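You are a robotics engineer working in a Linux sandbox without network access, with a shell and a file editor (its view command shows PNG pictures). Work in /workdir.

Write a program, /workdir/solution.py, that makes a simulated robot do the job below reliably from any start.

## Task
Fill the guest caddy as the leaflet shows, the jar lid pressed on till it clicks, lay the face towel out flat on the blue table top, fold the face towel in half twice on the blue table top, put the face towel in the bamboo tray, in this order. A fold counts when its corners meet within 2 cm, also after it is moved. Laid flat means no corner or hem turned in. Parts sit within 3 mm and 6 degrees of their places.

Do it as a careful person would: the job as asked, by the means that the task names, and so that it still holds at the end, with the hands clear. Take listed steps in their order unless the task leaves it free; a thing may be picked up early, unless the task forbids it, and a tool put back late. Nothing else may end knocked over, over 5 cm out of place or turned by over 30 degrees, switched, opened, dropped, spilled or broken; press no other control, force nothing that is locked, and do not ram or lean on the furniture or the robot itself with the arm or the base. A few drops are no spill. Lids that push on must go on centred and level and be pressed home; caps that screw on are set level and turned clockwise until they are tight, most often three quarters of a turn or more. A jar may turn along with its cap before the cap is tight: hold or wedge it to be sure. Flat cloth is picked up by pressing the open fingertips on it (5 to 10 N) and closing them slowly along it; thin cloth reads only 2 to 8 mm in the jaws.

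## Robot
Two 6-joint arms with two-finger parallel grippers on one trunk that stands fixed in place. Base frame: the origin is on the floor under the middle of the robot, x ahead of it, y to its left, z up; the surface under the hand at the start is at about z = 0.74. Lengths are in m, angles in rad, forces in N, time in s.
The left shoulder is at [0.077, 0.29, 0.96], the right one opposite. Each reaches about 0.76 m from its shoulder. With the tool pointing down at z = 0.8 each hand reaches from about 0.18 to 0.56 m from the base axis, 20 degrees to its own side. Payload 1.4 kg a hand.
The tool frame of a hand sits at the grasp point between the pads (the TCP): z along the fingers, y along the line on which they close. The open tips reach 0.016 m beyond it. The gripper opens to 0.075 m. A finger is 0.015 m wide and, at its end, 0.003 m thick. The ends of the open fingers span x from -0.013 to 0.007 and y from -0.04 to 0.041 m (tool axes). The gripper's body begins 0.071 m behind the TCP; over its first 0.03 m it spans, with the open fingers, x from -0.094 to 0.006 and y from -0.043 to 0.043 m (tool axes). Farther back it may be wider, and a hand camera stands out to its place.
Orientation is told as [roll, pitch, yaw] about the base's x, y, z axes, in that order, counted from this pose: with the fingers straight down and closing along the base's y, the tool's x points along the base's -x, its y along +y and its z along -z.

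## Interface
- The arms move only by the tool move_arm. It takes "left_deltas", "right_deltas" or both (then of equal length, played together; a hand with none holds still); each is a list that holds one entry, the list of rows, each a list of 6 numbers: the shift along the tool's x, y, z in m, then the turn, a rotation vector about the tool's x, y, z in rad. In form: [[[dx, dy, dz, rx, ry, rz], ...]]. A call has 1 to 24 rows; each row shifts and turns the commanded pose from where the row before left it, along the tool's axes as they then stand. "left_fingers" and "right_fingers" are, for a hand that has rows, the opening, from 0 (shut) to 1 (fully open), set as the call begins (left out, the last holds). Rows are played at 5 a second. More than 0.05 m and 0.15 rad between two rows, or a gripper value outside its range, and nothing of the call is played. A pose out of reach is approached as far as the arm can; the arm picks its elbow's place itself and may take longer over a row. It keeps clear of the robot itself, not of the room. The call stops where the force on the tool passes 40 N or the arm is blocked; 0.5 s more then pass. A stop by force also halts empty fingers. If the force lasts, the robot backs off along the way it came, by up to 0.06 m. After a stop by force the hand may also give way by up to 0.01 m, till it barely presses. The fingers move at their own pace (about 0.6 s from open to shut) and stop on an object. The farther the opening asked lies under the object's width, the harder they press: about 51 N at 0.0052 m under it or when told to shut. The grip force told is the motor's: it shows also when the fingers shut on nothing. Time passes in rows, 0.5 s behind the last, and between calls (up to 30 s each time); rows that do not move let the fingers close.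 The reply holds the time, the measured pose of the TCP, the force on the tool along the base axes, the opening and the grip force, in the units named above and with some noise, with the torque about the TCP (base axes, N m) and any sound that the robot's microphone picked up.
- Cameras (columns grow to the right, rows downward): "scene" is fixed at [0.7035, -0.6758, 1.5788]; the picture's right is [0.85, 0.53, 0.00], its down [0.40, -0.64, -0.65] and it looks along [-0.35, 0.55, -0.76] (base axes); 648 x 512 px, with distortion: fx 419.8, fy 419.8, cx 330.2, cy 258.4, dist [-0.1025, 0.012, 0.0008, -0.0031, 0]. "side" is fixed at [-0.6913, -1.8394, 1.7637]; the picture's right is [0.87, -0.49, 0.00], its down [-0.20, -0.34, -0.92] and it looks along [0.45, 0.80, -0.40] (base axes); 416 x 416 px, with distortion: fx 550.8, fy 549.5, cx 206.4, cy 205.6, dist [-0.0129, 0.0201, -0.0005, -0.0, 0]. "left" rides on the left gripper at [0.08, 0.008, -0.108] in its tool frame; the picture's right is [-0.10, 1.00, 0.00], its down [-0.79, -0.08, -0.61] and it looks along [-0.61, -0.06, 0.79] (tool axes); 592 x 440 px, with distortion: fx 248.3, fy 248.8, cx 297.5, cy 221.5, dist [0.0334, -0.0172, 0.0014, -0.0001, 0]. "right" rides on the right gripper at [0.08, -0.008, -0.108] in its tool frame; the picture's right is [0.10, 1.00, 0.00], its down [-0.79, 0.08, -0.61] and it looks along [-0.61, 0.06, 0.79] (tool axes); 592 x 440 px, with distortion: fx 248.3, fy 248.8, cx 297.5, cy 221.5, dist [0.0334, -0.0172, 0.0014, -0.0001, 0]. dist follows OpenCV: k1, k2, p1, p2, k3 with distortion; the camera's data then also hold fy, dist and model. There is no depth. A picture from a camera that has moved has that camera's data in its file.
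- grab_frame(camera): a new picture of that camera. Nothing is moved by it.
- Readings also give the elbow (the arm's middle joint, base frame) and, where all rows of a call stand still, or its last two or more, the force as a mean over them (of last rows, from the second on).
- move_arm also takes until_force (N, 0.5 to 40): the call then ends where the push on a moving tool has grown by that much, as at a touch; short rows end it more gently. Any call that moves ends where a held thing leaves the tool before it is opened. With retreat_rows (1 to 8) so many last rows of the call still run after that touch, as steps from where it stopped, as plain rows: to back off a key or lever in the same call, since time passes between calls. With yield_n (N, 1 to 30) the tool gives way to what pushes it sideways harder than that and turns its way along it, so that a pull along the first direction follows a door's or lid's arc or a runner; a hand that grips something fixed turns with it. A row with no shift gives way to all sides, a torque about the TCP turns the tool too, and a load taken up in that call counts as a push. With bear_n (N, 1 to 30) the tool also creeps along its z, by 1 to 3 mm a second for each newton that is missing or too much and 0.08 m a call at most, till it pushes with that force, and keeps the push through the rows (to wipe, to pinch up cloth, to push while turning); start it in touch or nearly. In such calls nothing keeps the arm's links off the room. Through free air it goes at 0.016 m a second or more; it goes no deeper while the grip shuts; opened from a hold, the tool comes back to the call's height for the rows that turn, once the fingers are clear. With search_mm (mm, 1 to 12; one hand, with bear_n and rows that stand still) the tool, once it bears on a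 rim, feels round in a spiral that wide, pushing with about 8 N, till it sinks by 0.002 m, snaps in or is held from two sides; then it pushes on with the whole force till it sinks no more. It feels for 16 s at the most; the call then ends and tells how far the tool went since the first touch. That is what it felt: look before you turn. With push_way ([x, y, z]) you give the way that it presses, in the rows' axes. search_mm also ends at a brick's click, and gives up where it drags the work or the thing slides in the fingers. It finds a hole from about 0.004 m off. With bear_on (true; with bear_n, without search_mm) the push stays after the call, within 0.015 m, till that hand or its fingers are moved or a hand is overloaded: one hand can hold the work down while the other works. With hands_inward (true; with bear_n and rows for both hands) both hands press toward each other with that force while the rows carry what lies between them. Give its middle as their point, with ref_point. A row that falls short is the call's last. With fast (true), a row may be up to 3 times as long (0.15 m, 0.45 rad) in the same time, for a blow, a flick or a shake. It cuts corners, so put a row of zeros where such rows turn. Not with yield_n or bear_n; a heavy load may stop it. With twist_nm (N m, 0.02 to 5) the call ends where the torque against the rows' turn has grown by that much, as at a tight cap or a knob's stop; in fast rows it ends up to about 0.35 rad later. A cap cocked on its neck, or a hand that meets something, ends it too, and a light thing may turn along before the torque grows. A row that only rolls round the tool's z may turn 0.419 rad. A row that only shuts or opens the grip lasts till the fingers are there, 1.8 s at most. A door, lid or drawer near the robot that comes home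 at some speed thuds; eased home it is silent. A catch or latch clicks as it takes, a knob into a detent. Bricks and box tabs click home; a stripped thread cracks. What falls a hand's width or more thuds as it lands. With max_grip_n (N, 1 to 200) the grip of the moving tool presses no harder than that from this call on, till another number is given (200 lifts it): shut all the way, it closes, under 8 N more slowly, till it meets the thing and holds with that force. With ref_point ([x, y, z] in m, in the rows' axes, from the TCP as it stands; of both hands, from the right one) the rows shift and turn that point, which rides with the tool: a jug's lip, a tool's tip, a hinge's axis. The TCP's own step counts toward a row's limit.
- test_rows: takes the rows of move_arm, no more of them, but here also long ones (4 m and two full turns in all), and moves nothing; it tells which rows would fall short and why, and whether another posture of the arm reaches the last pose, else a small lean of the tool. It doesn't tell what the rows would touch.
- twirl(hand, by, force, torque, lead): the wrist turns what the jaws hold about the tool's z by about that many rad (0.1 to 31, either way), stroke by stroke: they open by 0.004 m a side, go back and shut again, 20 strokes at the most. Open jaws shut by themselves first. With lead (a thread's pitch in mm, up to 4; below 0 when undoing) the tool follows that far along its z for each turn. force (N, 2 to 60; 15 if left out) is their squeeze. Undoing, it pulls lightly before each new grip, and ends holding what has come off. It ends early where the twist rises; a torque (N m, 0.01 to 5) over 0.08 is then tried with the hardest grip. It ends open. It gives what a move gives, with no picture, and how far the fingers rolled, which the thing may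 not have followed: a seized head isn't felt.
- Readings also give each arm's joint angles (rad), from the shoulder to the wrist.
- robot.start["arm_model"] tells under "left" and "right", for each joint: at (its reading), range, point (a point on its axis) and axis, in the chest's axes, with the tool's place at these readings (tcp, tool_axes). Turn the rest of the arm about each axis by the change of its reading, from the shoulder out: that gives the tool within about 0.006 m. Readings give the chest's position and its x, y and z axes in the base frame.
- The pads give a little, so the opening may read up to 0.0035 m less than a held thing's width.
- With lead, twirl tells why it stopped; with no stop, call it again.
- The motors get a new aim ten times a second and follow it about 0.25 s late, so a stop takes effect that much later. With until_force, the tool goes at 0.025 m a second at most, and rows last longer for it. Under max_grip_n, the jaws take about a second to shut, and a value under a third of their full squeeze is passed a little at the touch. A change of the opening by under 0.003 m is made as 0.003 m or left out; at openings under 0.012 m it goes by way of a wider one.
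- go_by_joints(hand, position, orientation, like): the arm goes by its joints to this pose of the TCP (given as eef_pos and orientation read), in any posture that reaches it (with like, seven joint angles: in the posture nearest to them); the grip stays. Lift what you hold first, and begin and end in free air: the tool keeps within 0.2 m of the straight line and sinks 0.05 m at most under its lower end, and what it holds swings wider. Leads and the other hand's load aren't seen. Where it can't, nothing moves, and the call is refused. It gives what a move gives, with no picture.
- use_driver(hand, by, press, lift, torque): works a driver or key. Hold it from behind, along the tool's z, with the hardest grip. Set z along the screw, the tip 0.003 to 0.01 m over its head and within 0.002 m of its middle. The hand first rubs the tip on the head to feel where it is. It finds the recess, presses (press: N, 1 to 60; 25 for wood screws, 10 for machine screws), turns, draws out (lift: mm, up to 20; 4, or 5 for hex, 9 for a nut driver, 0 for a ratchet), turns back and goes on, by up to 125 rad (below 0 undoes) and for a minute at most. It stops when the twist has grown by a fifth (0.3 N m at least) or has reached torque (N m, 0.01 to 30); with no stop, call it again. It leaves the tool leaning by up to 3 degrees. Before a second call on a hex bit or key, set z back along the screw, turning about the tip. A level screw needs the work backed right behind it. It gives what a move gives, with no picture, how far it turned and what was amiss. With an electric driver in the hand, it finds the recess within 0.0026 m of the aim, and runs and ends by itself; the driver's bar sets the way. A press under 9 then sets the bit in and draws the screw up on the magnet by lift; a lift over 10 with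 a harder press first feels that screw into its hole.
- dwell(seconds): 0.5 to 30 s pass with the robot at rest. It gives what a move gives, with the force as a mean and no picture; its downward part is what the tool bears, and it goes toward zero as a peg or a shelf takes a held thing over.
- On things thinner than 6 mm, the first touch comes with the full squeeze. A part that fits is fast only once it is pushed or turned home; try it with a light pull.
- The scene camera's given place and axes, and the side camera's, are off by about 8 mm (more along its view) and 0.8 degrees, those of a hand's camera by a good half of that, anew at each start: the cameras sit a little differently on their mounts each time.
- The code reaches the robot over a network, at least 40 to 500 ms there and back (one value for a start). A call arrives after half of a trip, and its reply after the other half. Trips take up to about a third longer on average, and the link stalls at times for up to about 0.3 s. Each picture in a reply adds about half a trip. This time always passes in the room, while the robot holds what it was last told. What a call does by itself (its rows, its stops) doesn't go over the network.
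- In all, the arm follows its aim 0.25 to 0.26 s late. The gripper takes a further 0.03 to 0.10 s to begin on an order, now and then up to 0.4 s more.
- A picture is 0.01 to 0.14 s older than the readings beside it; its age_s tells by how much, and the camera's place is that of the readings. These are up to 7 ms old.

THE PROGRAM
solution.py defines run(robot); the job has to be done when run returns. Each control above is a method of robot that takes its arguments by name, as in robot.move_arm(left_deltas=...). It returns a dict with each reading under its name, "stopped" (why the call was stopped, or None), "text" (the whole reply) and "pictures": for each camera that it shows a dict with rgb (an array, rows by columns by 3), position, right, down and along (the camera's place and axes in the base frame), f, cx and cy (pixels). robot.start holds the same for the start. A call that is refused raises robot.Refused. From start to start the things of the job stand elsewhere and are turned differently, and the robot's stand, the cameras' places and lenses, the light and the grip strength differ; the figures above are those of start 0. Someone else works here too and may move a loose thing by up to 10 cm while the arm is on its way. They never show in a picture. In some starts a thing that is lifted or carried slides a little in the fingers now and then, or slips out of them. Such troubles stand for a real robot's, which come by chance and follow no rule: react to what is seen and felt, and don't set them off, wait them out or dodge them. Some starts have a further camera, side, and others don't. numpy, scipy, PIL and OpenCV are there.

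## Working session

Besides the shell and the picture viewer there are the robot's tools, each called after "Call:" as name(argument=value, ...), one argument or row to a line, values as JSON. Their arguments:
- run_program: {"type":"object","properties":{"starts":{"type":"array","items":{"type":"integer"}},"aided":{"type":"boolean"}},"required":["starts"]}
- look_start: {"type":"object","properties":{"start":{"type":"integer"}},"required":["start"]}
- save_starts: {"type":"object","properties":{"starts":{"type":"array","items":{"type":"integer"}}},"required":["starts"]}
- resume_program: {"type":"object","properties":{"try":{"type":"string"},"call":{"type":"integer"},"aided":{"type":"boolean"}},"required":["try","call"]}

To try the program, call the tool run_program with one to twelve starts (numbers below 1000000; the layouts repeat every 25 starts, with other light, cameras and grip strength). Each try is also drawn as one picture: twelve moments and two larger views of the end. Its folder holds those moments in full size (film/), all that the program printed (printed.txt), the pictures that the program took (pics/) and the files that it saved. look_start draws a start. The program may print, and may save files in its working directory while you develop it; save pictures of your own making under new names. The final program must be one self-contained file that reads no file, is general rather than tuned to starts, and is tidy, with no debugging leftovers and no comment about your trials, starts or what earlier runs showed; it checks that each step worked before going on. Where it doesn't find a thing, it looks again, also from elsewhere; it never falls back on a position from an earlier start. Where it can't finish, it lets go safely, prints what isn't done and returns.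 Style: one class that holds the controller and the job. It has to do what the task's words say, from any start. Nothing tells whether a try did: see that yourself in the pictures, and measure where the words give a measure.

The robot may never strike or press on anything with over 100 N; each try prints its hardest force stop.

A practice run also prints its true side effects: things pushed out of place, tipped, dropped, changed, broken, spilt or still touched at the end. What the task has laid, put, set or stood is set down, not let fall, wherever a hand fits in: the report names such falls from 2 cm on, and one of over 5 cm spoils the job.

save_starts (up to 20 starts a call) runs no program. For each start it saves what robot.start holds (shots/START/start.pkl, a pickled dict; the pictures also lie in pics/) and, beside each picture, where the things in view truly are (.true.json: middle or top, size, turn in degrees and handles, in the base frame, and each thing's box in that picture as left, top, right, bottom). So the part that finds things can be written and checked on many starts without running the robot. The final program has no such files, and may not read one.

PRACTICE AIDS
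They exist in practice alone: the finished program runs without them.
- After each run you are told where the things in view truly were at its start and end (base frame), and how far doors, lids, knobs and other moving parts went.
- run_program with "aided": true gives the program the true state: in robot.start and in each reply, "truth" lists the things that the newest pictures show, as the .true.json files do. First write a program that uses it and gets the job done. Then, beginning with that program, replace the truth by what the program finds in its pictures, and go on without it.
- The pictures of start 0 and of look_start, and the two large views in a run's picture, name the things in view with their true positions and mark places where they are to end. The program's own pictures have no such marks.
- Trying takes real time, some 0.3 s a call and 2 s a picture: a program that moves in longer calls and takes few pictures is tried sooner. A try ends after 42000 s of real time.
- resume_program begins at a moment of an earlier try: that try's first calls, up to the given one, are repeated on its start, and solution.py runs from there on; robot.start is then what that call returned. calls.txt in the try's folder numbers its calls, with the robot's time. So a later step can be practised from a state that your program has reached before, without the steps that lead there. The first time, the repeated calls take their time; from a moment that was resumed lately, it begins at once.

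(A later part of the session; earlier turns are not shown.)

```bash
cd /workdir; cat src/70_towel.py
```

```text
    # ------------------------------------------------------------------------ handling cloth

    def see_towel(self, points, z=CLOTH):
        """The towel's whole outline, from as many places as that takes; it is expected at points."""
        views, cloth = [], None
        for hand in ("right", "left") * 3:
            wider = points + 0.02 * unit(points - points.mean(0))
            self.park(OTHER[hand])
            self.travel({hand: self.vantage(hand, np.insert(wider, 2, TABLE, 1))}, OPENING)
            views.append(self.look(hand))
            cloth = cloth_outline(views, z)
            if cloth is None:
                points = self.towel_place() + [0.03, 0.15 * (len(views) % 3 - 1)]
            elif cloth.seen.mean() < 0.985:
                beyond = cloth.points[~cloth.seen][::5]
                points = np.vstack([beyond + 0.02 * unit(beyond - cloth.middle), cloth.points[::60]])
            elif len(views) < 2 and all(neat_corners(cloth, n) is None for n in range(3)):
                points = cloth.points[::20]
            else:
                break
        if cloth is None:
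            raise Trouble("cannot find the towel")
        low, high = cloth.points.min(0), cloth.points.max(0)
        self.heap = solid(at((low + high) / 2, TABLE), np.eye(3), (*(high - low) / 2, 0.04))
        return cloth

    def towel_place(self):
        """Corners of the freest square for the flat towel: near left, near right, far right and
        far left."""
        solids, best = self.solids(), (-np.inf, None)
        columns = [Record(**{**vars(box), "half": box.half + 0.1 * UP}) for box in solids]
        square = TOWEL / 2 * np.array([[-1, 1], [-1, -1], [1, -1], [1, 1]])
        sheet = block(square[1:3, 0] + [0.0, DRAG / 2], square[2:, 1], (0.0, 0.0), 0.02)
        shoulders = np.array([self.arms[hand].points[0, :2] for hand in HANDS + HANDS[::-1]])
        front = max(self.table_front + 0.01, STAND.half[0] + 0.03)
        wanted = [0.025 if box is self.leaflet else 0.02 + 1.3 * box.half[2] for box in solids]
        for x, y, yaw in product(front + np.arange(0.15, 0.24, 0.005), np.arange(-0.3, 0.15, 0.007),
                                 (0.0, -0.1, 0.1, -0.2)):
            corners = square @ yawed(yaw)[:2, :2].T + [x, y]
            far = norm(corners - shoulders).max()
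            near = corners[:, 0].min()
            value = min(near - front, 0.022) + 0.15 * min(near, 0.28) - 0.4 * max(far - 0.62, 0.0) \
                - 0.01 * far - 0.04 * abs(yaw)
            if value > best[0]:
                room = gaps(sheet @ yawed(yaw).T + [x, y, CLOTH], columns)
                value -= (0.4 * np.maximum(wanted - room, 0) + 2 * np.maximum(0.008 - room, 0)).sum()
                best = max(best, (value, corners), key=lambda option: option[0])
        return best[1]

    def tip(self, hand):
        p, axes = self.pose(hand)
        return p + axes @ TIP

    def attitude(self, hand):
        """Yaw, pitch and roll of a hand."""
        p, axes = self.pose(hand)
        yaw, roll, back = Rotation.from_matrix(axes @ DOWN).as_euler("ZXY")
        return np.array([self.facing(hand, p, yaw), -back, roll])

    def facing(self, hand, p, yaw):
        """The same yaw, counted within half a turn of the arm's bearing."""
        return self.bearing(hand, p) + wrap(yaw - self.bearing(hand, p))

    def spot(self, hand, corners, tip, yaw, roll=0.0, opening=PINCH, pitches=PITCHES, but=()):
        """The fingers' ends at a place by some corners, the hand as upright as can be; or None."""
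        yaw = self.facing(hand, tip, yaw)
        for pitch in sorted(pitches, key=abs):
            if self.room(hand, tip_at(tip, tool_axes(yaw, pitch, roll)), opening, 0.04,
                         self.solids(*but)) > 0.006:
                return Record(corners=[Record(**vars(corner)) for corner in corners], tip=tip,
                              attitude=np.array([yaw, pitch, roll]),
                              cost=abs(pitch) + 0.1 * abs(yaw - self.bearing(hand, tip)))
        return None

    def aloft(self, hand, tips, attitudes):
        """Poses with the fingers' ends at the tips, leaning where the arm needs it."""
        def pose(i, lean):
            across = turned_left(unit(tips[i][:2] - self.arms[hand].points[0, :2]))
            return tip_at(tips[i], rot(-lean * at(across, 0.0)) @ tool_axes(*attitudes[i]))

        def least_lean(i):
            leans = sorted(np.arange(-0.6, 1.5, 0.1), key=abs)
            for solids in (self.solids("tray"), []):
                for lean in leans:
                    if self.room(hand, pose(i, lean), 0.01, 0.0, solids) > 0.005:
                        return lean
            return 0.0

        leans = np.array([least_lean(i) for i in range(len(tips))])
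        slope = 0.1 * np.abs(np.arange(len(tips))[:, None] - np.arange(len(tips)))
        leans = np.maximum((leans - slope).max(1), 0.0) + np.minimum((leans + slope).min(1), 0.0)
        return [pose(i, lean) for i, lean in enumerate(leans)]

    def carry(self, lines, attitudes, step, **options):
        """Takes the fingers' ends along lines of as many points, in step with each other, while
        each hand turns evenly to an attitude."""
        lines = {hand: np.array([self.tip(hand), *line]) for hand, line in lines.items()}
        turns = {hand: (self.attitude(hand), attitudes[hand]) for hand in lines}
        run = np.cumsum([0.0, *np.max([norm(np.diff(line, axis=0)) for line in lines.values()], 0)])
        count = max(run[-1] / step, *(norm(last - first) / 0.12 for first, last in turns.values()))
        shares = np.linspace(0.0, 1.0, int(count) + 2)[1:]
        stop = self.move({hand: self.aloft(
            hand, np.column_stack([np.interp(shares * run[-1], run, values) for values in line.T]),
            turns[hand][0] + np.outer(shares, turns[hand][1] - turns[hand][0]))
            for hand, line in lines.items()}, step=0.07, **options)
        if stop:
            raise Trouble(stop)

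    def sight(self, spots, finder, opening=PINCH):
        """Looks at the spots' corners from just above, and moves the spots along with them."""
        for _ in range(2):
            self.travel({hand: self.aloft(
                hand, [at(np.mean([c.xy + INSET * c.inward for c in spot.corners], 0), CLOTH + 0.055)],
                [spot.attitude * [1, 1, 0]])[0] for hand, spot in spots.items()}, opening)
            moved = 0.0
            for hand, spot in spots.items():
                view = self.look(hand)
                for corner in spot.corners:
                    shift = finder(view, corner) - corner.xy
                    corner.xy, moved = corner.xy + shift, max(moved, norm(shift))
                    spot.tip = spot.tip + at(shift / len(spot.corners), 0.0)
            if moved < 0.015:
                break

    def press_on(self, poses, opening, force, over):
        """Sets open fingers down at poses, from a well found place so high over them."""
        self.move({hand: [raised(pose, 0.04), raised(pose, over)] for hand, pose in poses.items()},
                  step=0.02, fingers=dict.fromkeys(poses, opening))
        for hand, pose in poses.items():
            self.settle(hand, raised(pose, over), 0.0015, 2)
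        stop = self.move({hand: [pose] for hand, pose in poses.items()}, step=0.008, press=force,
                         rest=1)
        if stop:
            raise Trouble(stop)

    def holds_cloth(self, hand, layers=1):
        return SQUEEZED[layers] < self.reading[hand + "_opening"] < 0.02

    def pinch(self, spots, finder=near_corner, tries=3, opening=PINCH):
        """Presses the open fingers on the cloth and shuts them; after a miss, farther in."""
        for _ in range(tries):
            self.sight(spots, finder, opening)
            poses = {hand: pose_of(spot) for hand, spot in spots.items()}
            self.press_on(poses, opening, 6.0, 0.03)
            self.grip(dict.fromkeys(spots, 0.0), max_grip_n=50.0)
            self.move({hand: [raised(pose, 0.015)] for hand, pose in poses.items()}, step=0.01)
            spots = {hand: spot for hand, spot in spots.items() if not self.holds_cloth(hand)}
            if not spots:
                return
            self.withdraw(spots)
            for spot in spots.values():
                spot.tip = spot.tip + at(0.006 * np.mean([c.inward for c in spot.corners], 0), 0.0)
        raise Trouble("missed the towel")

    def scoop(self, spot, inward, layers, opening, depth):
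        """The right hand takes all layers at an edge: the hand leans, and its lower finger slides
        along the table and so deep under the edge as the fingers shut.  Gives the way from the
        spot's corner to the fingers."""
        hand, thickness = "right", LAYER * layers
        self.sight({hand: spot}, partial(square_corner, z=TABLE + thickness / 2 + 0.002), OPENING)
        p, axes = pose_of(spot)
        upper = np.sign(spot.attitude[2]) * axes[:, 1]
        self.press_on({hand: (p + at(-0.007 * inward, 0.0) + opening / 2 * upper, axes)},
                      opening, 7.0, thickness + 0.004)
        shut = p + at(depth * inward, 0.8 * thickness - 0.002) + 0.002 * upper
        q = reach(self.true_arm(hand), shut, axes)[0]
        way = q + self.give(hand, q, -7.0 * UP) - self.aims[hand]
        stop = self.play({hand: self.aims[hand] + np.outer(np.linspace(0.2, 1.0, 5), way)},
                         {hand: 0.0}, max_grip_n=50.0)
        if stop or not self.holds_cloth(hand, layers):
            self.let_slip({hand: -depth * inward}, 0.8 * opening)
            raise Trouble(stop or "missed a layer of the towel")
        return self.tip(hand)[:2] - spot.corners[0].xy

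    def edge_spot(self, corner, inward, along, far, roll, opening):
        """Where the right hand begins to scoop an edge, so far along it from a corner."""
        spot = self.spot("right", [Record(xy=corner, inward=unit(inward + along))],
                         at(corner + far * along, TABLE), heading(np.sign(roll) * inward) - np.pi / 2,
                         roll, opening, but=["tray"])
        if spot is None:
            raise Trouble("no way to take the towel's edge")
        self.park("left")
        return spot

    def let_slip(self, outwards, opening=0.03):
        """Opens the fingers a little and draws them off the cloth, so far outwards and then up."""
        self.grip(dict.fromkeys(outwards, opening), rows=2)
        self.carry({hand: [self.tip(hand) + at(share * way, rise)
                           for share, rise in ((0.45, 0.003), (1.0, 0.015), (1.3, 0.06))]
                    for hand, way in outwards.items()},
                   {hand: self.attitude(hand) for hand in outwards}, 0.009)

    def withdraw(self, hands):
        """Opens the fingers and lifts the hands clear of the cloth."""
        self.grip(dict.fromkeys(hands, PINCH), rows=2)
        self.move({hand: [self.lifted(hand, self.pose(hand), 0.84)] for hand in hands}, step=0.02)

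    def put_cloth_down(self, square, ends=HANDS):
        """Draws out over the square what still hangs from the hands, and lets go of it; ends
        tells which hand goes to the near left corner and which to the near right."""
        hanging = [hand for hand in HANDS if self.holds_cloth(hand) and self.tip(hand)[2] > TABLE + 0.04]
        lines, ahead = {}, unit(square[3] - square[0])
        for hand, corner in zip(ends, corners_of(square)):
            xy, height = corner.xy + 0.04 * corner.inward, min(self.tip(hand)[2] - TABLE, 0.24)
            lines[hand] = [at(xy + height * ahead, self.tip(hand)[2]), at(xy, TABLE + 0.02)]
        with suppress(Trouble):
            if hanging:
                self.carry({hand: lines[hand] for hand in hanging},
                           {hand: self.attitude(hand) * [1, 0, 0] for hand in hanging}, 0.02)
        with suppress(Trouble):
            self.withdraw(HANDS)

    # ------------------------------------------------------------------------ spreading the towel

    def take_spot(self, hand, corner, twist, inset=INSET, but=()):
        return self.spot(hand, [corner], at(corner.xy + inset * corner.inward, CLOTH),
                         heading(corner.inward) + SIDE[hand] * twist, but=but)

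    def put_spot(self, hand, corner, twist):
        """Where a hand that took a corner with this twist has it just above its place."""
        yaw = heading(corner.inward) + SIDE[hand] * twist
        shutting = yawed(yaw)[:2, 1]
        across = np.sign(shutting @ corner.inward) * shutting
        tip = at(corner.xy + (INSET + 0.003) * corner.inward + BITE * across, TABLE + 0.015)
        spot = self.spot(hand, [corner], tip, yaw, opening=0.025)
        return spot and Record(**vars(spot), outward=-0.018 * across)

    def pair(self, options):
        """The cheapest of each hand's options that keep the arms apart on their way; or None."""
        shares = np.linspace(0.0, 1.0, 4)
        for plan in sorted((dict(zip(options, choice)) for choice in product(*options.values())),
                           key=plan_cost):
            takes, puts = ([getattr(plan[hand], end) for hand in HANDS] for end in ("take", "put"))
            lines = swung([spot.tip for spot in takes], [spot.tip for spot in puts], shares)
            if all(self.apart({hand: tip_at(at(line[i], CLOTH), tool_axes(
                    *take.attitude + share * (put.attitude - take.attitude)))
                    for hand, line, take, put in zip(HANDS, lines, takes, puts)}, PINCH) > 0.02
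                   for i, share in enumerate(shares)):
                return plan
        return None

    def plan_lay(self, hem, square):
        """How the hands take a hem and lay it along the near side of the square; or None.  With
        its ends the other way round, the towel is turned over."""
        plans = []
        for over in (0, 1):
            options = {hand: [] for hand in HANDS}
            for hand, end, goal in zip(HANDS, np.roll(hem.ends, over), corners_of(square)):
                for twist, cost in TWISTS.items():
                    take = self.take_spot(hand, end, twist + over * np.pi / 2)
                    put = take and self.put_spot(hand, goal, twist)
                    if put:
                        cost *= max(1.0, end.turn / 1.6)
                        options[hand].append(Record(take=take, put=put,
                                                    cost=cost + take.cost + put.cost + 0.3 * over))
            plans.append(self.pair(options))
        return min(filter(None, plans), key=plan_cost, default=None)

    def best_lay(self, cloth, square):
        """The plan for the surest hem that needs little turning and was not tried in vain; or None."""
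        best = (6.0, None)
        for hem in hems(cloth)[:8]:
            a, b = (end.xy for end in hem.ends)
            again = sum(norm((a + b) / 2 - middle) < 0.04 for middle in self.hems_tried)
            doubt = hem.doubt + again * (0.3 if cloth.area > 0.9 * TOWEL ** 2 else 1.2) \
                + 0.4 * abs(wrap(heading(b - a) - heading(square[1] - square[0])))
            plan = doubt < best[0] - 0.3 and self.plan_lay(hem, square)
            if plan and doubt + 0.4 * plan_cost(plan) < best[0]:
                best = doubt + 0.4 * plan_cost(plan), plan
        return best[1]

    def lay(self, plan, square):
        """Lifts the towel by a hem till it hangs, and draws it out on the table towards the robot."""
        takes, puts = ({hand: getattr(plan[hand], end) for hand in HANDS} for end in ("take", "put"))
        ahead = unit(square[3] - square[0])
        lengths = {hand: (square[3] - puts[hand].tip[:2]) @ ahead for hand in HANDS}

        def over(hand, far, height):
            return at(puts[hand].tip[:2] + far * ahead, TABLE + height)

        beyond = next((far for far in np.arange(DRAG + 0.025, 0.02, -0.01) if all(
            norm((over(hand, lengths[hand] + far, 0.0) - self.arms[hand].points[0])[:2]) < 0.695
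            for hand in HANDS)), 0.02)
        self.pinch(takes)
        lines = swung([self.tip(hand) for hand in HANDS], [over(hand, 0.12, 0.0) for hand in HANDS],
                      (0.0, 0.3, 0.65, 1.0))
        tops = {hand: np.array([(self.bearing(hand, over(hand, 0.3, 0.0)) + 2 * put.attitude[0]) / 3,
                                0.0, 0.0]) for hand, put in puts.items()}
        self.carry({hand: [*map(at, line, TABLE + np.array([0.06, 0.11, 0.15, 0.19])),
                           over(hand, 0.2, 0.33), over(hand, lengths[hand] + beyond, 0.31)]
                    for hand, line in zip(HANDS, lines)}, tops, 0.025, rest=6)
        self.carry({hand: [over(hand, *station) for station in (
            (length + beyond, length + 0.025), (length + beyond - 0.005, length + 0.01),
            (length + beyond - 0.105, length - 0.035), (0.05, 0.04), (0.02, 0.02), (0.0, 0.015))]
            for hand, length in lengths.items()}, {hand: puts[hand].attitude for hand in HANDS}, 0.02)
        self.let_slip({hand: put.outward for hand, put in puts.items()})

    def tug(self, corners, square, height, end=None):
        """Lifts the towel so high by the first of the corners that a hand can take, and draws it
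        to an end of the square's near side, by default that hand's own."""
        for corner in corners:
            hands = sorted(HANDS, key=lambda hand: norm(self.arms[hand].points[0, :2] - corner.xy))
            for hand, twist in product(hands, TWISTS):
                take = self.take_spot(hand, corner, twist, INSET + 0.004, ["tray"])
                if take:
                    self.park(OTHER[hand])
                    self.pinch({hand: take})
                    xy, middle = self.tip(hand)[:2], square.mean(0)
                    yaw = self.bearing(hand, middle) if height > 0.1 else take.attitude[0]
                    self.carry({hand: [at(xy + share * height * (middle - xy), TABLE + rise * height)
                                       for share, rise in ((0.8, 0.4), (2.0, 1.0))]},
                               {hand: np.array([yaw, 0.0, 0.0])}, 0.025)
                    return self.put_cloth_down(square, HANDS[::1 if end in (None, hand) else -1])
        raise Trouble("no way to take the towel")

    def spread_out(self, cloth, square):
        """One step towards a flat towel: lays it out by a hem, draws in a hem that is too far off,
        or shakes other corners out."""
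        likely, plan = hems(cloth)[:1], self.best_lay(cloth, square)
        if plan:
            self.hems_tried.append(np.mean([plan[hand].take.corners[0].xy for hand in HANDS], 0))
            self.lay(plan, square)
            self.hems_tried.append(square[:2].mean(0))
            return
        self.hems_tried, self.tugs = [], self.tugs + 1
        if likely and likely[0].doubt < 2.5 and self.tugs % 3:
            hand, corner = max(zip(HANDS, likely[0].ends),
                               key=lambda end: norm(self.arms[end[0]].points[0, :2] - end[1].xy))
            self.tug([corner], square, 0.05, hand)
        else:
            corners = sorted(cloth_corners(cloth), key=lambda corner: corner.doubt)
            corners += [Record(xy=xy, inward=unit(cloth.middle - xy)) for xy in cloth.points[::120]]
            self.tug(np.roll(corners, -(self.tugs // 2 % 4)), square, 0.36)

    # ------------------------------------------------------------------------ folding the towel

    def crease_place(self, square):
        """The middle of the first crease and the way from there to the hems: close to the tray,
        and turned where the right hand needs that to get round the left end."""
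        rim = self.things["tray"].p[1] + SHAPES["tray"].size[1]
        ahead = yawed(np.clip(2.5 * (rim + 0.34), 0.0, 0.3))[:2, 0]
        corner = [max(square[:2, 0].min(), STAND.half[0] + 0.15) + TOWEL * ahead[1],
                  max(rim + 0.035 - 0.075 * ahead[1], -0.36)]
        return corner + TOWEL / 2 * turned_left(ahead), ahead

    def fold_once(self, flat, square, opening=0.036, aside=0.015):
        """Both hands lift the towel by the middles of its sides and lay it down doubled, its
        crease towards the robot.  Gives the corners where it is to be expected."""
        corners, spots = corners_of(flat), {}
        away = unit(flat[2:].sum(0) - flat[:2].sum(0))
        for hand, ends in zip(HANDS, ([0, 3], [1, 2])):
            inward = -SIDE[hand] * turned_left(away)
            spots[hand] = self.spot(hand, [corners[i] for i in ends],
                                    at(flat[ends].mean(0) + 0.025 * inward, CLOTH), heading(inward),
                                    pitches=(0.3, 0.45, 0.6, 0.7))
        if not all(spots.values()):
            raise Trouble("no way to take the towel's sides")
        self.pinch(spots, square_corner, 1, opening)
        self.check_ridge(spots, away)
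        span = norm(self.tip("left") - self.tip("right"))
        crease, ahead = self.crease_place(square)
        left = turned_left(ahead)

        def along(*stations):
            return {hand: [at(crease + (SIDE[hand] * span / 2 + share * aside) * left + far * ahead,
                              TABLE + height) for far, share, height in stations] for hand in HANDS}

        def leaning(roll):
            return {hand: np.array([heading(ahead) - SIDE[hand] * np.pi / 2, spot.attitude[1],
                                    SIDE[hand] * roll]) for hand, spot in spots.items()}

        lines = swung([self.tip(hand) for hand in HANDS],
                      [line[0] for line in along((0.18, 1.0, 0.0)).values()], (0.0, 0.0, 0.3, 0.65, 1.0))
        self.carry({hand: [*map(at, line, TABLE + np.array([0.06, 0.15, 0.165, 0.165, 0.165]))]
                    for hand, line in zip(HANDS, lines)}, leaning(0.2), 0.015, rest=6)
        self.carry(along((0.17, 1.0, 0.138), (0.118, 1.0, 0.1)), leaning(0.55), 0.012)
        self.carry(along((0.058, 1.0, 0.045), (0.03, 0.7, 0.024), (0.005, 0.0, 0.016)), leaning(0.7), 0.012)
        self.let_slip({hand: -0.025 * ahead + SIDE[hand] * 0.012 * left for hand in HANDS})
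        return crease + TOWEL / 2 * np.array([left, -left, ahead - left, ahead + left])

    def check_ridge(self, spots, away):
        """Sees that each hand has drawn in one even ridge, and no pleat beside it."""
        for hand, spot in spots.items():
            view = self.look(hand)
            near, far = (square_corner(view, Record(xy=corner.xy + drawn * away, inward=corner.inward))
                         for corner, drawn in zip(spot.corners, (0.02, -0.02)))
            drawn = (spot.corners[1].xy - spot.corners[0].xy - far + near) @ away
            self.ridge(hand, drawn)

    def ridge(self, hand, drawn):
        if not 0.025 < drawn < 0.052 or self.reading[hand + "_opening"] > 0.0065:
            raise Trouble("the towel is pleated between the fingers")

    def fold_again(self, half, square, opening=0.036, roll=0.33, depth=0.03, far=0.06, inside=0.009,
                   height=0.095, put_roll=0.85, low=0.02):
        """The right hand turns the left half of the doubled towel over onto the right half."""
        hand, left = "right", unit(half[[0, 3]].sum(0) - half[1:3].sum(0))
        ahead = -turned_left(left)
        spot = self.edge_spot(half[3], -left, -ahead, far, -roll, opening)
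        beside = (self.scoop(spot, -left, 2, opening, depth) @ ahead - 0.004) * ahead
        goal, start = Record(xy=half[2], inward=unit(left - ahead)), self.tip(hand)

        def arc(shares):
            end = at(goal.xy + beside + inside * left, TABLE + low)
            return [start + share * (end - start) + height * np.sin(np.pi * share) * UP
                    for share in shares]

        def leaning(roll):
            return {hand: np.array([*spot.attitude[:2], roll])}

        put_roll = next((roll for roll in np.arange(put_roll, 0.35, -0.1) if self.room(
            hand, tip_at(arc([1.0])[0], tool_axes(*leaning(roll)[hand])), 0.024, 0.0,
            self.solids()) > 0.003), 0.35)
        self.carry({hand: arc(np.linspace(0.05, 0.5, 10))}, leaning(0.25), 0.015)
        goal.xy = square_corner(self.look(hand), goal, CLOTH + 0.003)
        self.carry({hand: arc(np.linspace(0.55, 1.0, 10))}, leaning(put_roll), 0.012)
        self.let_slip({hand: -0.028 * left}, 0.024)
        return goal.xy + TOWEL / 2 * np.array([left - ahead, -ahead, 0 * ahead, left])

    def put_in_tray(self, quarter, square, far=0.055, put_roll=0.5, opening=0.052, roll=0.45, depth=0.026):
        """Lifts the folded towel by its open side and draws it out in the tray."""
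        hand, left = "right", unit(quarter[[0, 3]].sum(0) - quarter[1:3].sum(0))
        self.travel({hand: self.lifted(hand, (self.things["tray"].p + [-0.07, 0.0, 0.22],
                                              tool_axes(0.0, 0.1)), 0.0)}, OPENING)
        if "tray" not in self.look(hand).landmarks:
            del self.things["tray"]
            self.find(["tray"], [hand])
        spot = self.edge_spot(quarter[2], left, turned_left(left), far, roll, opening)
        beside = self.scoop(spot, left, 4, opening, depth) @ turned_left(left)
        tip, tray = self.tip(hand), self.things["tray"]
        self.carry({hand: [tip + at(far * left, height) for far, height in
                           ((0.02, 0.06), (0.07, 0.14), (0.09, 0.18))]},
                   {hand: spot.attitude * [1, 1, 0.5]}, 0.015)
        ahead = yawed(wrap(heading(tray.axes[:, 0]), np.pi / 2))[:2, 0]
        start = tray.p[:2] - (norm(quarter[2] - quarter[1]) / 2 - beside) * turned_left(ahead)

        def lead(stations, roll, step, **options):
            self.carry({hand: [at(start + far * ahead, TABLE + height) for far, height in stations]},
                       {hand: np.array([heading(ahead) - np.pi / 2, spot.attitude[1], roll])}, step,
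                       **options)

        lead([(0.085, 0.19)], 0.3, 0.02, rest=3)
        lead([(0.085, 0.16), (0.055, 0.115), (-0.005, 0.06), (-0.035, 0.035), (-0.052, 0.027)],
             put_roll, 0.012)
        self.let_slip({hand: -0.024 * ahead})
        return tray.p[:2] + ring(0.1, 0.1, 0.0, 0.0, 4)[:, :2]

    def in_tray(self, cloth):
        tray = self.things["tray"]
        return np.abs((cloth.points - tray.p[:2]) @ tray.axes[:2, :2]).max() < 0.108

    def do_towel(self):
        """Goes on from the farthest state that the towel shows, of those that it was brought to."""
        steps = (self.fold_once, self.fold_again, self.put_in_tray)
        square = self.towel_place()
        points, brought, spoilt = square + [0.04, 0.0], 0, 0
        for _ in range(30):
            try:
                cloth = self.see_towel(points, CLOTH + (0.0, 0.003, 0.008, 0.012)[brought])
                points, slack = cloth.points[::20], 0.004 * spoilt
                if brought == 3 and self.in_tray(cloth):
                    if spoilt > 3 or neat_corners(cloth, 2, slack + 0.008) is not None:
                        return
                for folds in range(min(brought, 2), -1, -1):
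                    corners = neat_corners(cloth, folds, slack * bool(folds))
                    if corners is not None and not self.in_tray(cloth):
                        brought, self.hems_tried = folds + 1, []
                        points = steps[folds](corners, square)
                        break
                else:
                    spoilt, brought, square = spoilt + bool(brought), 0, self.towel_place()
                    points = square
                    self.spread_out(cloth, square)
            except Trouble as trouble:
                print("Towel:", trouble)
                self.put_cloth_down(square)
        raise Trouble("the towel is not folded and in the tray")
```

```bash
cd /workdir; cat src/30_vision.py src/35_cloth.py
```

```text
# ---------------------------------------------------------------------------- pictures

def make_view(picture):
    """A picture with its lens and its camera's place; axes holds right, down and along as rows."""
    axes = np.array([picture["right"], picture["down"], picture["along"]], float)
    matrix = np.array([[picture["f"], 0.0, picture["cx"]],
                       [0.0, picture.get("fy", picture["f"]), picture["cy"]], [0.0, 0.0, 1.0]])
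    return Record(rgb=np.asarray(picture["rgb"], np.float32), matrix=matrix,
                  dist=np.array(picture.get("dist", np.zeros(5)), float),
                  place=np.array(picture["position"], float), axes=rot(rotvec(axes)), masks={})


def project(view, points):
    local = (points - view.place) @ view.axes.T
    depth = np.maximum(local[..., 2], 1e-3)
    x, y = local[..., 0] / depth, local[..., 1] / depth
    k1, k2, p1, p2, k3 = view.dist
    r2 = np.minimum(x * x + y * y, 2.6)
    radial = 1 + r2 * (k1 + r2 * (k2 + r2 * k3))
    xy = np.stack([x * radial + 2 * p1 * x * y + p2 * (r2 + 2 * x * x),
                   y * radial + 2 * p2 * x * y + p1 * (r2 + 2 * y * y)], -1)
    return np.clip(xy, -8, 8) * np.diag(view.matrix)[:2] + view.matrix[:2, 2]


def on_plane(view, pixels, z):
    """Where the rays through the pixels meet the level z."""
    xy = cv2.undistortPoints(np.array(pixels, float).reshape(-1, 1, 2), view.matrix, view.dist)
    rays = np.column_stack([xy[:, 0], np.ones(len(xy))]) @ view.axes
    return view.place + rays * ((z - view.place[2]) / np.minimum(rays[:, 2:], -1e-3))


def sample(image, pixels, outside=0.0):
    """The image at the given places, an array of shape (n, 2) or (n, m, 2)."""
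    pixels = np.asarray(pixels, np.float32)
    grid = pixels.reshape(len(pixels), -1, 2)
    values = cv2.remap(image, grid[..., 0], grid[..., 1], cv2.INTER_LINEAR,
                       borderMode=cv2.BORDER_CONSTANT, borderValue=(outside,) * 3)
    return values.reshape(pixels.shape[:-1] + image.shape[2:])


def in_picture(view, pixels, border=3):
    size = np.array(view.rgb.shape[1::-1])
    return ((pixels >= border) & (pixels < size - border)).all(-1)


def glare(view):
    """The share of the picture's upper half that is overexposed."""
    return (view.rgb[:len(view.rgb) // 2, :, 1] > 250).mean()


def table_colour(view):
    """The colour of the table top in this picture, or None where too little of it shows."""
    grid = np.mgrid[0.3:0.6:0.006, -0.45:0.5:0.006].reshape(2, -1).T
    pixels = project(view, np.column_stack([grid, np.full(len(grid), TABLE)]))
    pixels = pixels[in_picture(view, pixels)]
    if len(pixels) < 300:
        return None
    colours = sample(cv2.blur(view.rgb, (3, 3)), pixels) + 4
    chroma = np.log(colours[:, [0, 2]] / colours[:, [1]])
    bluish = (chroma[:, 1] - chroma[:, 0] > -0.08) & (chroma[:, 0] > -0.35) \
        & (chroma[:, 0] < 0.12) & (chroma[:, 1] < 0.25) & (colours[:, 1] > 75)
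    if bluish.sum() < max(250, 0.3 * len(pixels)):
        return None
    middle = np.median(chroma[bluish], 0)
    return np.median(colours[bluish & (norm(chroma - middle) < 0.06)], 0)


def balance(view, table):
    """Gives the view its colours as counted from the table's, and marks what is dark grey."""
    logs = np.log((cv2.GaussianBlur(view.rgb, (0, 0), 0.9) + 4) / table.astype(np.float32))
    view.red, view.blue = logs[..., 0] - logs[..., 1], logs[..., 2] - logs[..., 1]
    view.light = logs[..., 1]
    grey = (np.abs(view.red - 0.1) < 0.2) & (np.abs(view.blue + 0.12) < 0.22)
    dark = (grey & (view.light < -0.75)).astype(np.uint8)
    view.dark = cv2.morphologyEx(dark, cv2.MORPH_OPEN, np.ones((3, 3), np.uint8))


def colour_mask(view, colours):
    """How well each pixel agrees with one of the colours, from 0 to 1."""
    for colour in colours:
        if colour not in view.masks:
            red, blue, red_spread, blue_spread = COLOURS[colour]
            redder, bluer = view.red - red, view.blue - blue
            if colour in ("wood", "towel", "white"):
                # Channels at their limit make warm colours look greyer than they are.
                redder -= np.minimum(redder, 0.0) * (view.rgb[..., 0] > 248)
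                bluer -= np.clip(bluer, 0.0, 0.22) * (view.rgb[..., 1] > 250)
            far = (redder / red_spread) ** 2 + (bluer / blue_spread) ** 2
            view.masks[colour] = ((1 - view.dark) / (1 + far ** 3)).astype(np.float32)
    return np.maximum.reduce([view.masks[colour] for colour in colours])


def draw_bodies(canvas, view, bodies, p, axes, corner=(0, 0)):
    for body in bodies:
        hull = cv2.convexHull((project(view, body @ axes.T + p) - corner).astype(np.float32))
        cv2.fillConvexPoly(canvas, np.round(hull * 8).astype(np.int32), 1, shift=3)


def hidden_by(view, things, grow=3):
    """Mask of the hand and of the things, each given as (name, place, axes)."""
    canvas = view.own.copy()
    for name, p, axes in things:
        draw_bodies(canvas, view, SHAPES[name].bodies, p, axes)
    return cv2.dilate(canvas, np.ones((2 * grow + 1,) * 2, np.uint8))


def overlap(view, name, mask, hidden, p, axes):
    """How well the thing at this pose covers the mask (1 at best), and how much of it shows."""
    pixels = project(view, np.vstack(SHAPES[name].bodies) @ axes.T + p)
    low, high = np.floor(pixels.min(0)).astype(int) - 6, np.ceil(pixels.max(0)).astype(int) + 7
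    first, last = np.maximum(low, 0), np.minimum(high, mask.shape[::-1])
    if (last - first < 8).any():
        return -1.0, 0.0
    canvas = np.zeros((last - first)[::-1], np.uint8)
    draw_bodies(canvas, view, SHAPES[name].bodies, p, axes, first)
    window = np.s_[first[1]:last[1], first[0]:last[0]]
    free = 1 - hidden[window]
    inside = (canvas & free).astype(bool)
    around = (cv2.dilate(canvas, np.ones((9, 9), np.uint8)) & free).astype(bool) & ~inside
    area = cv2.contourArea(cv2.convexHull(pixels.astype(np.float32)))
    shown = inside.sum() / max(area, canvas.sum(), 1.0)
    if shown < 0.3 or around.sum() < 10:
        return -1.0, shown
    return float(mask[window][inside].mean() - mask[window][around].mean()), shown


def locate(view, name, seeds, hidden, z=TABLE):
    """The upright pose near one of the seeds (x, y, yaw) at which the thing fits best."""
    mask = colour_mask(view, SHAPES[name].colours)
    lever = SHAPES[name].size[:2].max()
    moves = np.diag([1.0, 1.0, 1.0 / lever])[:3 if SHAPES[name].period else 2]

    def score(pose):
        value, shown = overlap(view, name, mask, hidden, at(pose, z), yawed(pose[2]))
        return value - 0.3 * max(0.0, 0.8 - shown)

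    def climb(value, pose, steps):
        for step in steps:
            for _ in range(8):
                tries = [pose + sign * step * move for move in moves for sign in (1, -1)]
                values = [score(other) for other in tries]
                if max(values) <= value:
                    break
                value, pose = max(values), tries[int(np.argmax(values))]
        return value, pose

    found = sorted(((score(seed), seed) for seed in np.array(seeds, float)), key=lambda f: -f[0])
    found = [climb(*f, (0.012, 0.006)) for f in found[:4] if f[0] > -0.9]
    if not found:
        return None
    value, pose = climb(*max(found, key=lambda f: f[0]), (0.003, 0.0015))
    return Record(p=at(pose, z), axes=yawed(pose[2]), score=value)


def blob_seeds(view, name, hidden, allowed):
    """Poses worth trying for a thing: the thick spots of its colour at allowed places."""
    model = SHAPES[name]
    mask = (colour_mask(view, model.colours[:1]) > 0.5) & (hidden == 0)
    mask = cv2.morphologyEx(mask.astype(np.uint8), cv2.MORPH_OPEN, np.ones((3, 3), np.uint8))
    count, _, stats, middles = cv2.connectedComponentsWithStats(mask)
    pixels = [middles[i] for i in range(1, count) if stats[i, cv2.CC_STAT_AREA] > 25]
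    depth = cv2.distanceTransform(mask, cv2.DIST_L2, 3)
    peaks = np.argwhere((depth > 3) & (depth >= cv2.dilate(depth, np.ones((13, 13)))))[:, ::-1]
    pixels += list(peaks[np.unique(peaks // 8, axis=0, return_index=True)[1]])
    if not pixels:
        return []
    yaws = np.arange(0.0, min(model.period, np.pi), np.pi / 8) if model.period else [0.0]
    places = on_plane(view, pixels, TABLE + model.size[2] / 2)
    return [(x, y, yaw) for x, y, _ in places if allowed(x, y) for yaw in yaws]


def outline(view, name, p, axes):
    """Points on the thing's outline in this view, with the outward way at each in the picture."""
    bodies = [body @ axes.T + p for body in SHAPES[name].bodies]
    flats = [project(view, body).astype(np.float32) for body in bodies]
    orders = [cv2.convexHull(flat, returnPoints=False).ravel() for flat in flats]
    step = max(0.002, 2.5 * norm(p - view.place) / view.matrix[0, 0])
    points, normals = [], []
    for body, order in zip(bodies, orders):
        where, ways = resampled(body[order], step)
        pixels = project(view, where)
        keep = np.ones(len(where), bool)
        for flat, other in zip(flats, orders):
            if other is not order:
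                keep &= [cv2.pointPolygonTest(flat[other], tuple(u), True) < -2 for u in pixels]
        points.append(where[keep])
        normals.append(-turned_left(unit(project(view, where + 1e-4 * ways) - pixels))[keep])
    return np.vstack(points), np.vstack(normals)


def bright_edges(view, name, p, axes):
    """Like outline, for the thing's inner edges; of a recess only the walls that face the view."""
    points, ways = SHAPES[name].edges @ axes.T + p, SHAPES[name].ways @ axes.T
    outward = np.cross(ways, axes[:, 2])
    sight = view.place - points
    facing = (sight * outward).sum(1) > 0.15 * (sight @ axes[:, 2])
    rim = SHAPES[name].edges[:, 2] > SHAPES[name].size[2] - 1e-4
    points, ways = points[facing | rim], ways[facing | rim]
    return points, turned_left(unit(project(view, points + 1e-4 * ways) - project(view, points)))


def find_edges(view, pixels, normals, span, mask, hidden):
    """How far along each normal the edge lies, and a weight for it.

    With a mask the edge is where that colour ends; without, where the brightness drops.
    """
    steps = np.arange(-span - 3, span + 3.01, 0.5)
    line = pixels[:, None] + steps[:, None] * normals[:, None]
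    aside = turned_left(normals)[:, None]
    colours = sum(sample(view.rgb, line + shift * aside) for shift in (-1, 0, 1)) / 3
    drop = (colours[:, 4:-8] + colours[:, 5:-7] - colours[:, 7:-5] - colours[:, 8:-4]) / 2
    if mask is None:
        strength = (drop[..., 0] - 0.3 * drop[..., 2]) / 25
    else:
        share = sample(mask, line)
        ending = np.clip(share[:, :-12] - 0.8 * share[:, 12:], 0, 1)
        strength = ending * norm(drop) / 30 if span <= 3 else share[:, 3:-9] - share[:, 9:-3]
    steps = steps[6:-6]
    best = np.argmax((strength * (1 - 0.3 * (steps / span) ** 2))[:, 1:-1], 1) + 1
    a, b, c = (strength[np.arange(len(best)), best + i] for i in (-1, 0, 1))
    offsets = steps[best] + 0.5 * np.clip(0.5 * (a - c) / np.minimum(a - 2 * b + c, -1e-9), -1, 1)
    found = pixels + offsets[:, None] * normals
    shown = in_picture(view, found) & (sample(hidden, found, 1) == 0)
    return offsets, np.clip(1.5 * b - 0.15, 0, 1) * shown, shown


def fit_edges(view, edges_at, p, axes, spread, spans, hidden, start=None):
    """Turns and shifts a thing till its edges lie on the picture's.

    edges_at(p, axes, span) lists (points, normals, mask).  spread is the covariance of the turn
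    about p and the shift, as known before; start is a nearer pose to begin from.
    """
    prior = np.linalg.inv(spread)
    twist = np.zeros(6) if start is None else \
        np.concatenate([rotvec(start.axes @ axes.T), start.p - p])
    for span in spans:
        here, turned = p + twist[3:], rot(twist[:3]) @ axes
        groups = []
        for points, normals, mask in edges_at(here, turned, span):
            if len(points):
                pixels = project(view, points)
                moved = [np.cross(e, points - here) for e in np.eye(3)] + list(np.eye(3))
                slope = np.column_stack([
                    ((project(view, points + 1e-5 * m) - pixels) * normals).sum(1) / 1e-5
                    for m in moved])
                groups.append((slope, *find_edges(view, pixels, normals, span, mask, hidden)))
        slope, offsets, weights, shown = (np.concatenate(g) for g in zip(*groups))
        step, noise = np.zeros(6), 0.8 + 0.35 * (span - 2)
        for scale in (1.0, 0.6, 0.4, 0.3, 0.3):
            trust = weights / (1 + ((offsets - slope @ step) / (scale * span)) ** 2) ** 2
            information = prior + slope.T @ (slope * trust[:, None]) / noise ** 2
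            step = np.linalg.solve(information,
                                   slope.T @ (trust * offsets) / noise ** 2 - prior @ twist)
        twist = twist + step
    agree = (weights > 0.2) & (np.abs(offsets - slope @ step) < 0.8)
    return Record(p=p + twist[3:], axes=rot(twist[:3]) @ axes, twist=twist,
                  spread=np.linalg.inv(information), count=int(agree.sum()),
                  share=agree.sum() / max(shown.sum(), 1))


def fit_thing(view, name, p, axes, spread, hidden, start=None, spans=(7, 4, 3, 2, 2)):
    mask = colour_mask(view, SHAPES[name].colours)

    def edges_at(here, turned, span):
        if len(SHAPES[name].edges) and span <= 3:
            return [(*bright_edges(view, name, here, turned), None)]
        return [(*outline(view, name, here, turned), mask)]

    return fit_edges(view, edges_at, p, axes, spread, spans, hidden, start)


def fit_fingers(view, tcp, axes, spread):
    """The pose of the open hand as its own camera sees it."""
    mask = cv2.GaussianBlur(view.dark.astype(np.float32), (0, 0), 0.7)
    fingers = [resampled(line, 0.0012, closed=False)
               for line in (FINGER_LINE, FINGER_LINE[::-1] * [1, -1, 1])]
    where, ways = (np.vstack(part) for part in zip(*fingers))

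    def edges_at(here, turned, span):
        points = where @ turned.T + here
        along = project(view, points + 1e-4 * ways @ turned.T) - project(view, points)
        return [(points, turned_left(unit(along)), mask)]

    return fit_edges(view, edges_at, tcp, axes, spread, (22, 14, 8, 4, 3, 2, 2),
                     np.zeros_like(view.dark))


# ---------------------------------------------------------------------------- cloth

TOWEL = 0.295           # length of a hem
CLOTH = TABLE + 0.004   # level of a single layer
LAYER = 0.006           # how much each layer adds where the cloth lies loosely
PINCH = 0.042           # opening of the fingers as they come down on cloth
INSET = 0.017           # how far inside a corner they come down
BITE = 0.017            # how much cloth the inner finger draws in as they shut across an edge
DRAG = 0.06             # how far the towel is dragged as it is laid, which unrolls its far hem
SQUEEZED = {1: 0.0018, 2: 0.0031, 4: 0.0065}   # least opening of jaws that hold so many layers
# Turns of a hand from the way that leads into a corner, each with its cost.  The fingers shut
# square to a hem, since on the slant the weave gives; best across the hem that is lifted.
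TWISTS = {-0.8: 0.0, 2.35: 0.1, 0.8: 1.2, -2.35: 1.3}
# After no, one and two folds: the towel's sides, by how much they may be too short and too long,
# and how far its outline may stray from them.
FOLDED = [((TOWEL, TOWEL), 0.012, 0.03, 0.012), ((TOWEL, 0.147), 0.015, 0.02, 0.016),
          ((0.15, 0.15), 0.02, 0.025, 0.02)]
PLAN = np.moveaxis(np.mgrid[0.08:0.9:0.001, -0.7:0.5:0.001], 0, -1)


def plan_map(views, images, z):
    """The views' images laid on the level z and blended, and where any view shows that level."""
    coarse = np.dstack([PLAN[2::5, 2::5], np.full_like(PLAN[2::5, 2::5, 0], z)])
    total, weight = np.zeros((2,) + PLAN.shape[:2], np.float32)
    for view, image in zip(views, images):
        pixels, far = (cv2.resize(values.astype(np.float32), PLAN.shape[1::-1])
                       for values in (project(view, coarse), norm(coarse - view.place)))
        shown = 1 - cv2.dilate(view.own, np.ones((7, 7), np.uint8)).astype(np.float32)
        shown[:2] = shown[-2:] = shown[:, :2] = shown[:, -2:] = 0.0
        trust = sample(shown, pixels) / far ** 8
        total += trust * sample(image.astype(np.float32), pixels)
        weight += trust
    return total / np.maximum(weight, 1e-6), weight > 0


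def straight_edge(before, after):
    """The ends of the longest straight line at which one map gives way to the other along x."""
    change = cv2.blur(np.roll(before, 5, 0) * np.roll(after, -5, 0), (3, 5))[:, ::4]
    points = PLAN[:, ::4][(change > 0.4) & (change == maximum_filter1d(change, 15, 0))]
    best = points[:0]
    for yaw in np.arange(-0.6, 0.6, 0.01):
        across = points @ yawed(yaw)[:2, 0]
        counts, limits = np.histogram(across, np.arange(-0.3, 1.2, 0.004))
        mine = points[np.abs(across - limits[np.argmax(counts[1:] + counts[:-1]) + 1]) < 0.005]
        best = max(best, mine, key=len)
    if len(best) < 25:
        return None
    middle, way = line_through(best[np.argsort(best[:, 1])])
    return middle + np.percentile((best - middle) @ way, [2, 98])[:, None] * way


def cloth_outline(views, z=CLOTH):
    """The towel's outline on the table, anticlockwise and a point a millimetre, or None.

    It holds what all views agree on, which leaves out cloth that only stands in the line of
    sight.  seen tells for each point whether the views show what lies beyond it.
    """
    share, known = np.ones(PLAN.shape[:2], np.float32), np.zeros(PLAN.shape[:2], bool)
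    for view in views:
        near = cv2.dilate(colour_mask(view, ["towel"]), np.ones((5, 5), np.uint8)) > 0.5
        yellow, shown = plan_map([view], [np.clip(-view.blue / 0.9, 0, 1) * near], z)
        share, known = np.where(shown, np.minimum(share, yellow), share), known | shown
    mask = cv2.GaussianBlur(share * known, (0, 0), 1.0) > 0.5
    mask = cv2.morphologyEx(mask.astype(np.uint8), cv2.MORPH_OPEN, np.ones((3, 3), np.uint8))
    contours = cv2.findContours(mask, cv2.RETR_EXTERNAL, cv2.CHAIN_APPROX_NONE)[0]
    contour = max(contours, key=cv2.contourArea, default=None)
    if contour is None or cv2.contourArea(contour) < 1500:
        return None
    points = PLAN[0, 0] + 0.001 * gaussian_filter1d(contour[:, 0, ::-1].astype(float), 1.5, axis=0,
                                                    mode="wrap")
    area = cv2.contourArea(points.astype(np.float32), oriented=True)
    points = resampled(points if area > 0 else points[::-1], 0.001)[0]
    known = cv2.erode(known.astype(np.uint8), np.ones((9, 9), np.uint8))
    i, j = np.round((points - PLAN[0, 0]) / 0.001).astype(int).T
    return Record(points=points, seen=known[i, j] > 0, area=abs(area), middle=points.mean(0))


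def line_through(points):
    """A point on the line that fits the points best, and its way from the first to the last."""
    middle = points.mean(0)
    way = np.linalg.svd(points - middle, full_matrices=False)[2][0]
    return middle, way * np.sign(way @ (points[-1] - points[0]))


def crossing(line, other):
    (p, way), (q, other_way) = line, other
    normal = turned_left(other_way)
    return p + way * ((q - p) @ normal) / (way @ normal)


def bends(cloth, arm=18):
    """How far the outline turns to the left at each point, judged over arm millimetres."""
    ahead = np.roll(cloth.points, -arm, 0) - cloth.points
    behind = cloth.points - np.roll(cloth.points, arm, 0)
    return np.arctan2((turned_left(behind) * ahead).sum(1), (behind * ahead).sum(1))


def cloth_corners(cloth):
    """The outline's sharp corners in their order, each with the way that leads into the cloth
    and a doubt that it is a true corner which lies flat and alone."""
    turn, wide, corners = bends(cloth), bends(cloth, 45), []
    for i in np.flatnonzero((turn > 0.7) & (turn == maximum_filter1d(turn, 31, mode="wrap"))):
        around = np.arange(i - 30, i + 31) % len(turn)
        if cloth.seen[around[18:-18]].all():
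            points = cloth.points[around]
            inward = unit(unit(points[0] - points[30]) + unit(points[-1] - points[30]))
            doubt = 2 * max(0.0, 1.2 - turn[i], turn[i] - 2.0) + 2 * max(0.0, 1.3 - wide[i])
            corners.append(Record(index=i, xy=points[30], inward=inward, doubt=doubt, turn=turn[i]))
    return corners


def hems(cloth):
    """Pairs of corners that may be the ends of a hem, in the outline's order, the likeliest first."""
    corners, turn, found = cloth_corners(cloth), bends(cloth), []
    for a, b in permutations(corners, 2):
        between = np.arange(a.index, a.index + (b.index - a.index) % len(turn)) % len(turn)
        inner, short = turn[between[20:-20]], TOWEL - 0.001 * len(between)
        if abs(short) < 0.07:
            doubt = (a.doubt + b.doubt + abs(short) / 0.025
                     + 2 * max(0.0, inner.max() - 0.6) + 3 * max(0.0, -inner.min() - 0.3))
            found.append(Record(ends=(a, b), doubt=doubt))
    return sorted(found, key=lambda hem: hem.doubt)


def near_corner(view, corner):
    """A sharp corner of a single layer, as a near view shows it."""
    cloth = cloth_outline([view])
    if cloth is not None:
        misfit, xy = min(((norm(c.xy - corner.xy) + 0.015 * (c.doubt + norm(c.inward - corner.inward)),
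                           tuple(c.xy)) for c in cloth_corners(cloth)), default=(np.inf, None))
        if misfit < 0.055:
            return np.array(xy)
        if norm(cloth.points - corner.xy).min() < 0.012:
            return corner.xy
    raise Trouble("the towel is not where it was seen")


def square_corner(view, corner, z=CLOTH):
    """Where the outermost edges of all layers would meet at a corner, as a near view shows it."""
    cloth, xy = cloth_outline([view], z), corner.xy
    sides = unit(corner.inward + np.outer([1.0, -1.0], turned_left(corner.inward)))
    for window in (0.08, 0.06, 0.05):
        local = np.empty((0, 2)) if cloth is None else (cloth.points[cloth.seen] - xy) @ sides.T
        local = local[(np.abs(local) < window).all(1)]
        if len(local) < 50:
            raise Trouble("the towel is not where it was seen")
        xy = xy + np.percentile(local, 8, axis=0) @ sides
    return xy


def quadrangle(cloth):
    """The four straight sides that fit the outline: their corners in order, and for each corner
    how far the cloth stays away from it; misfit is how far the outline strays from the sides."""
    points = cloth.points
    corners = cv2.boxPoints(cv2.minAreaRect((points * 1000).astype(np.float32))) / 1000.0
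    corners = corners[np.argsort([heading(corner - cloth.middle) for corner in corners])]
    for _ in range(3):
        ways = np.roll(corners, -1, 0) - corners
        along = ((points[:, None] - corners) * ways).sum(-1) / norm(ways) ** 2
        off = np.abs(((points[:, None] - corners) * turned_left(unit(ways))).sum(-1))
        sides = []
        for i in range(4):
            mine = (off.argmin(1) == i) & (np.abs(along[:, i] - 0.5) < 0.42) & cloth.seen
            if mine.sum() < 30:
                return None
            sides.append(line_through(points[mine]))
        corners = np.array([crossing(sides[i - 1], sides[i]) for i in range(4)])
    corners = np.roll(corners, -np.argmin(corners @ [1.0, -1.0]), 0)
    return Record(corners=corners, sides=norm(np.roll(corners, -1, 0) - corners),
                  missing=norm(points[:, None] - corners).min(0),
                  misfit=off.min(1)[cloth.seen].max())


def corners_of(points):
    """The corners of a rectangle, each with the way that halves its angle."""
    inward = unit(unit(np.roll(points, 1, 0) - points) + unit(np.roll(points, -1, 0) - points))
    return [Record(xy=xy, inward=way, turn=np.pi / 2) for xy, way in zip(points, inward)]


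def neat_corners(cloth, folds, slack=0.0):
    """The corners, from near left by way of near right, of a towel that lies flat or is neatly
    folded so many times; else None."""
    shape, (sides, short, long, stray) = quadrangle(cloth), FOLDED[folds]
    if (shape is None or cloth.seen.mean() < 0.9 or shape.misfit > stray + slack
            or shape.missing.max() > 1.2 * stray + slack):
        return None
    extra = shape.sides - np.tile(sides, 2)
    return shape.corners if -short - slack < extra.min() and extra.max() < long + slack else None


def swung(first, last, shares):
    """The two ends of a hem on their way from one place to another, at shares of that way."""
    (a, b), (c, d), shares = np.array(first)[:, :2], np.array(last)[:, :2], np.array(shares)
    angles = heading(b - a) + shares * wrap(heading(d - c) - heading(b - a))
    lengths = norm(b - a) + shares * (norm(d - c) - norm(b - a))
    half = (lengths / 2 * np.array([np.cos(angles), np.sin(angles)])).T
    middles = (a + b + np.outer(shares, c + d - a - b)) / 2
    return middles - half, middles + half
```

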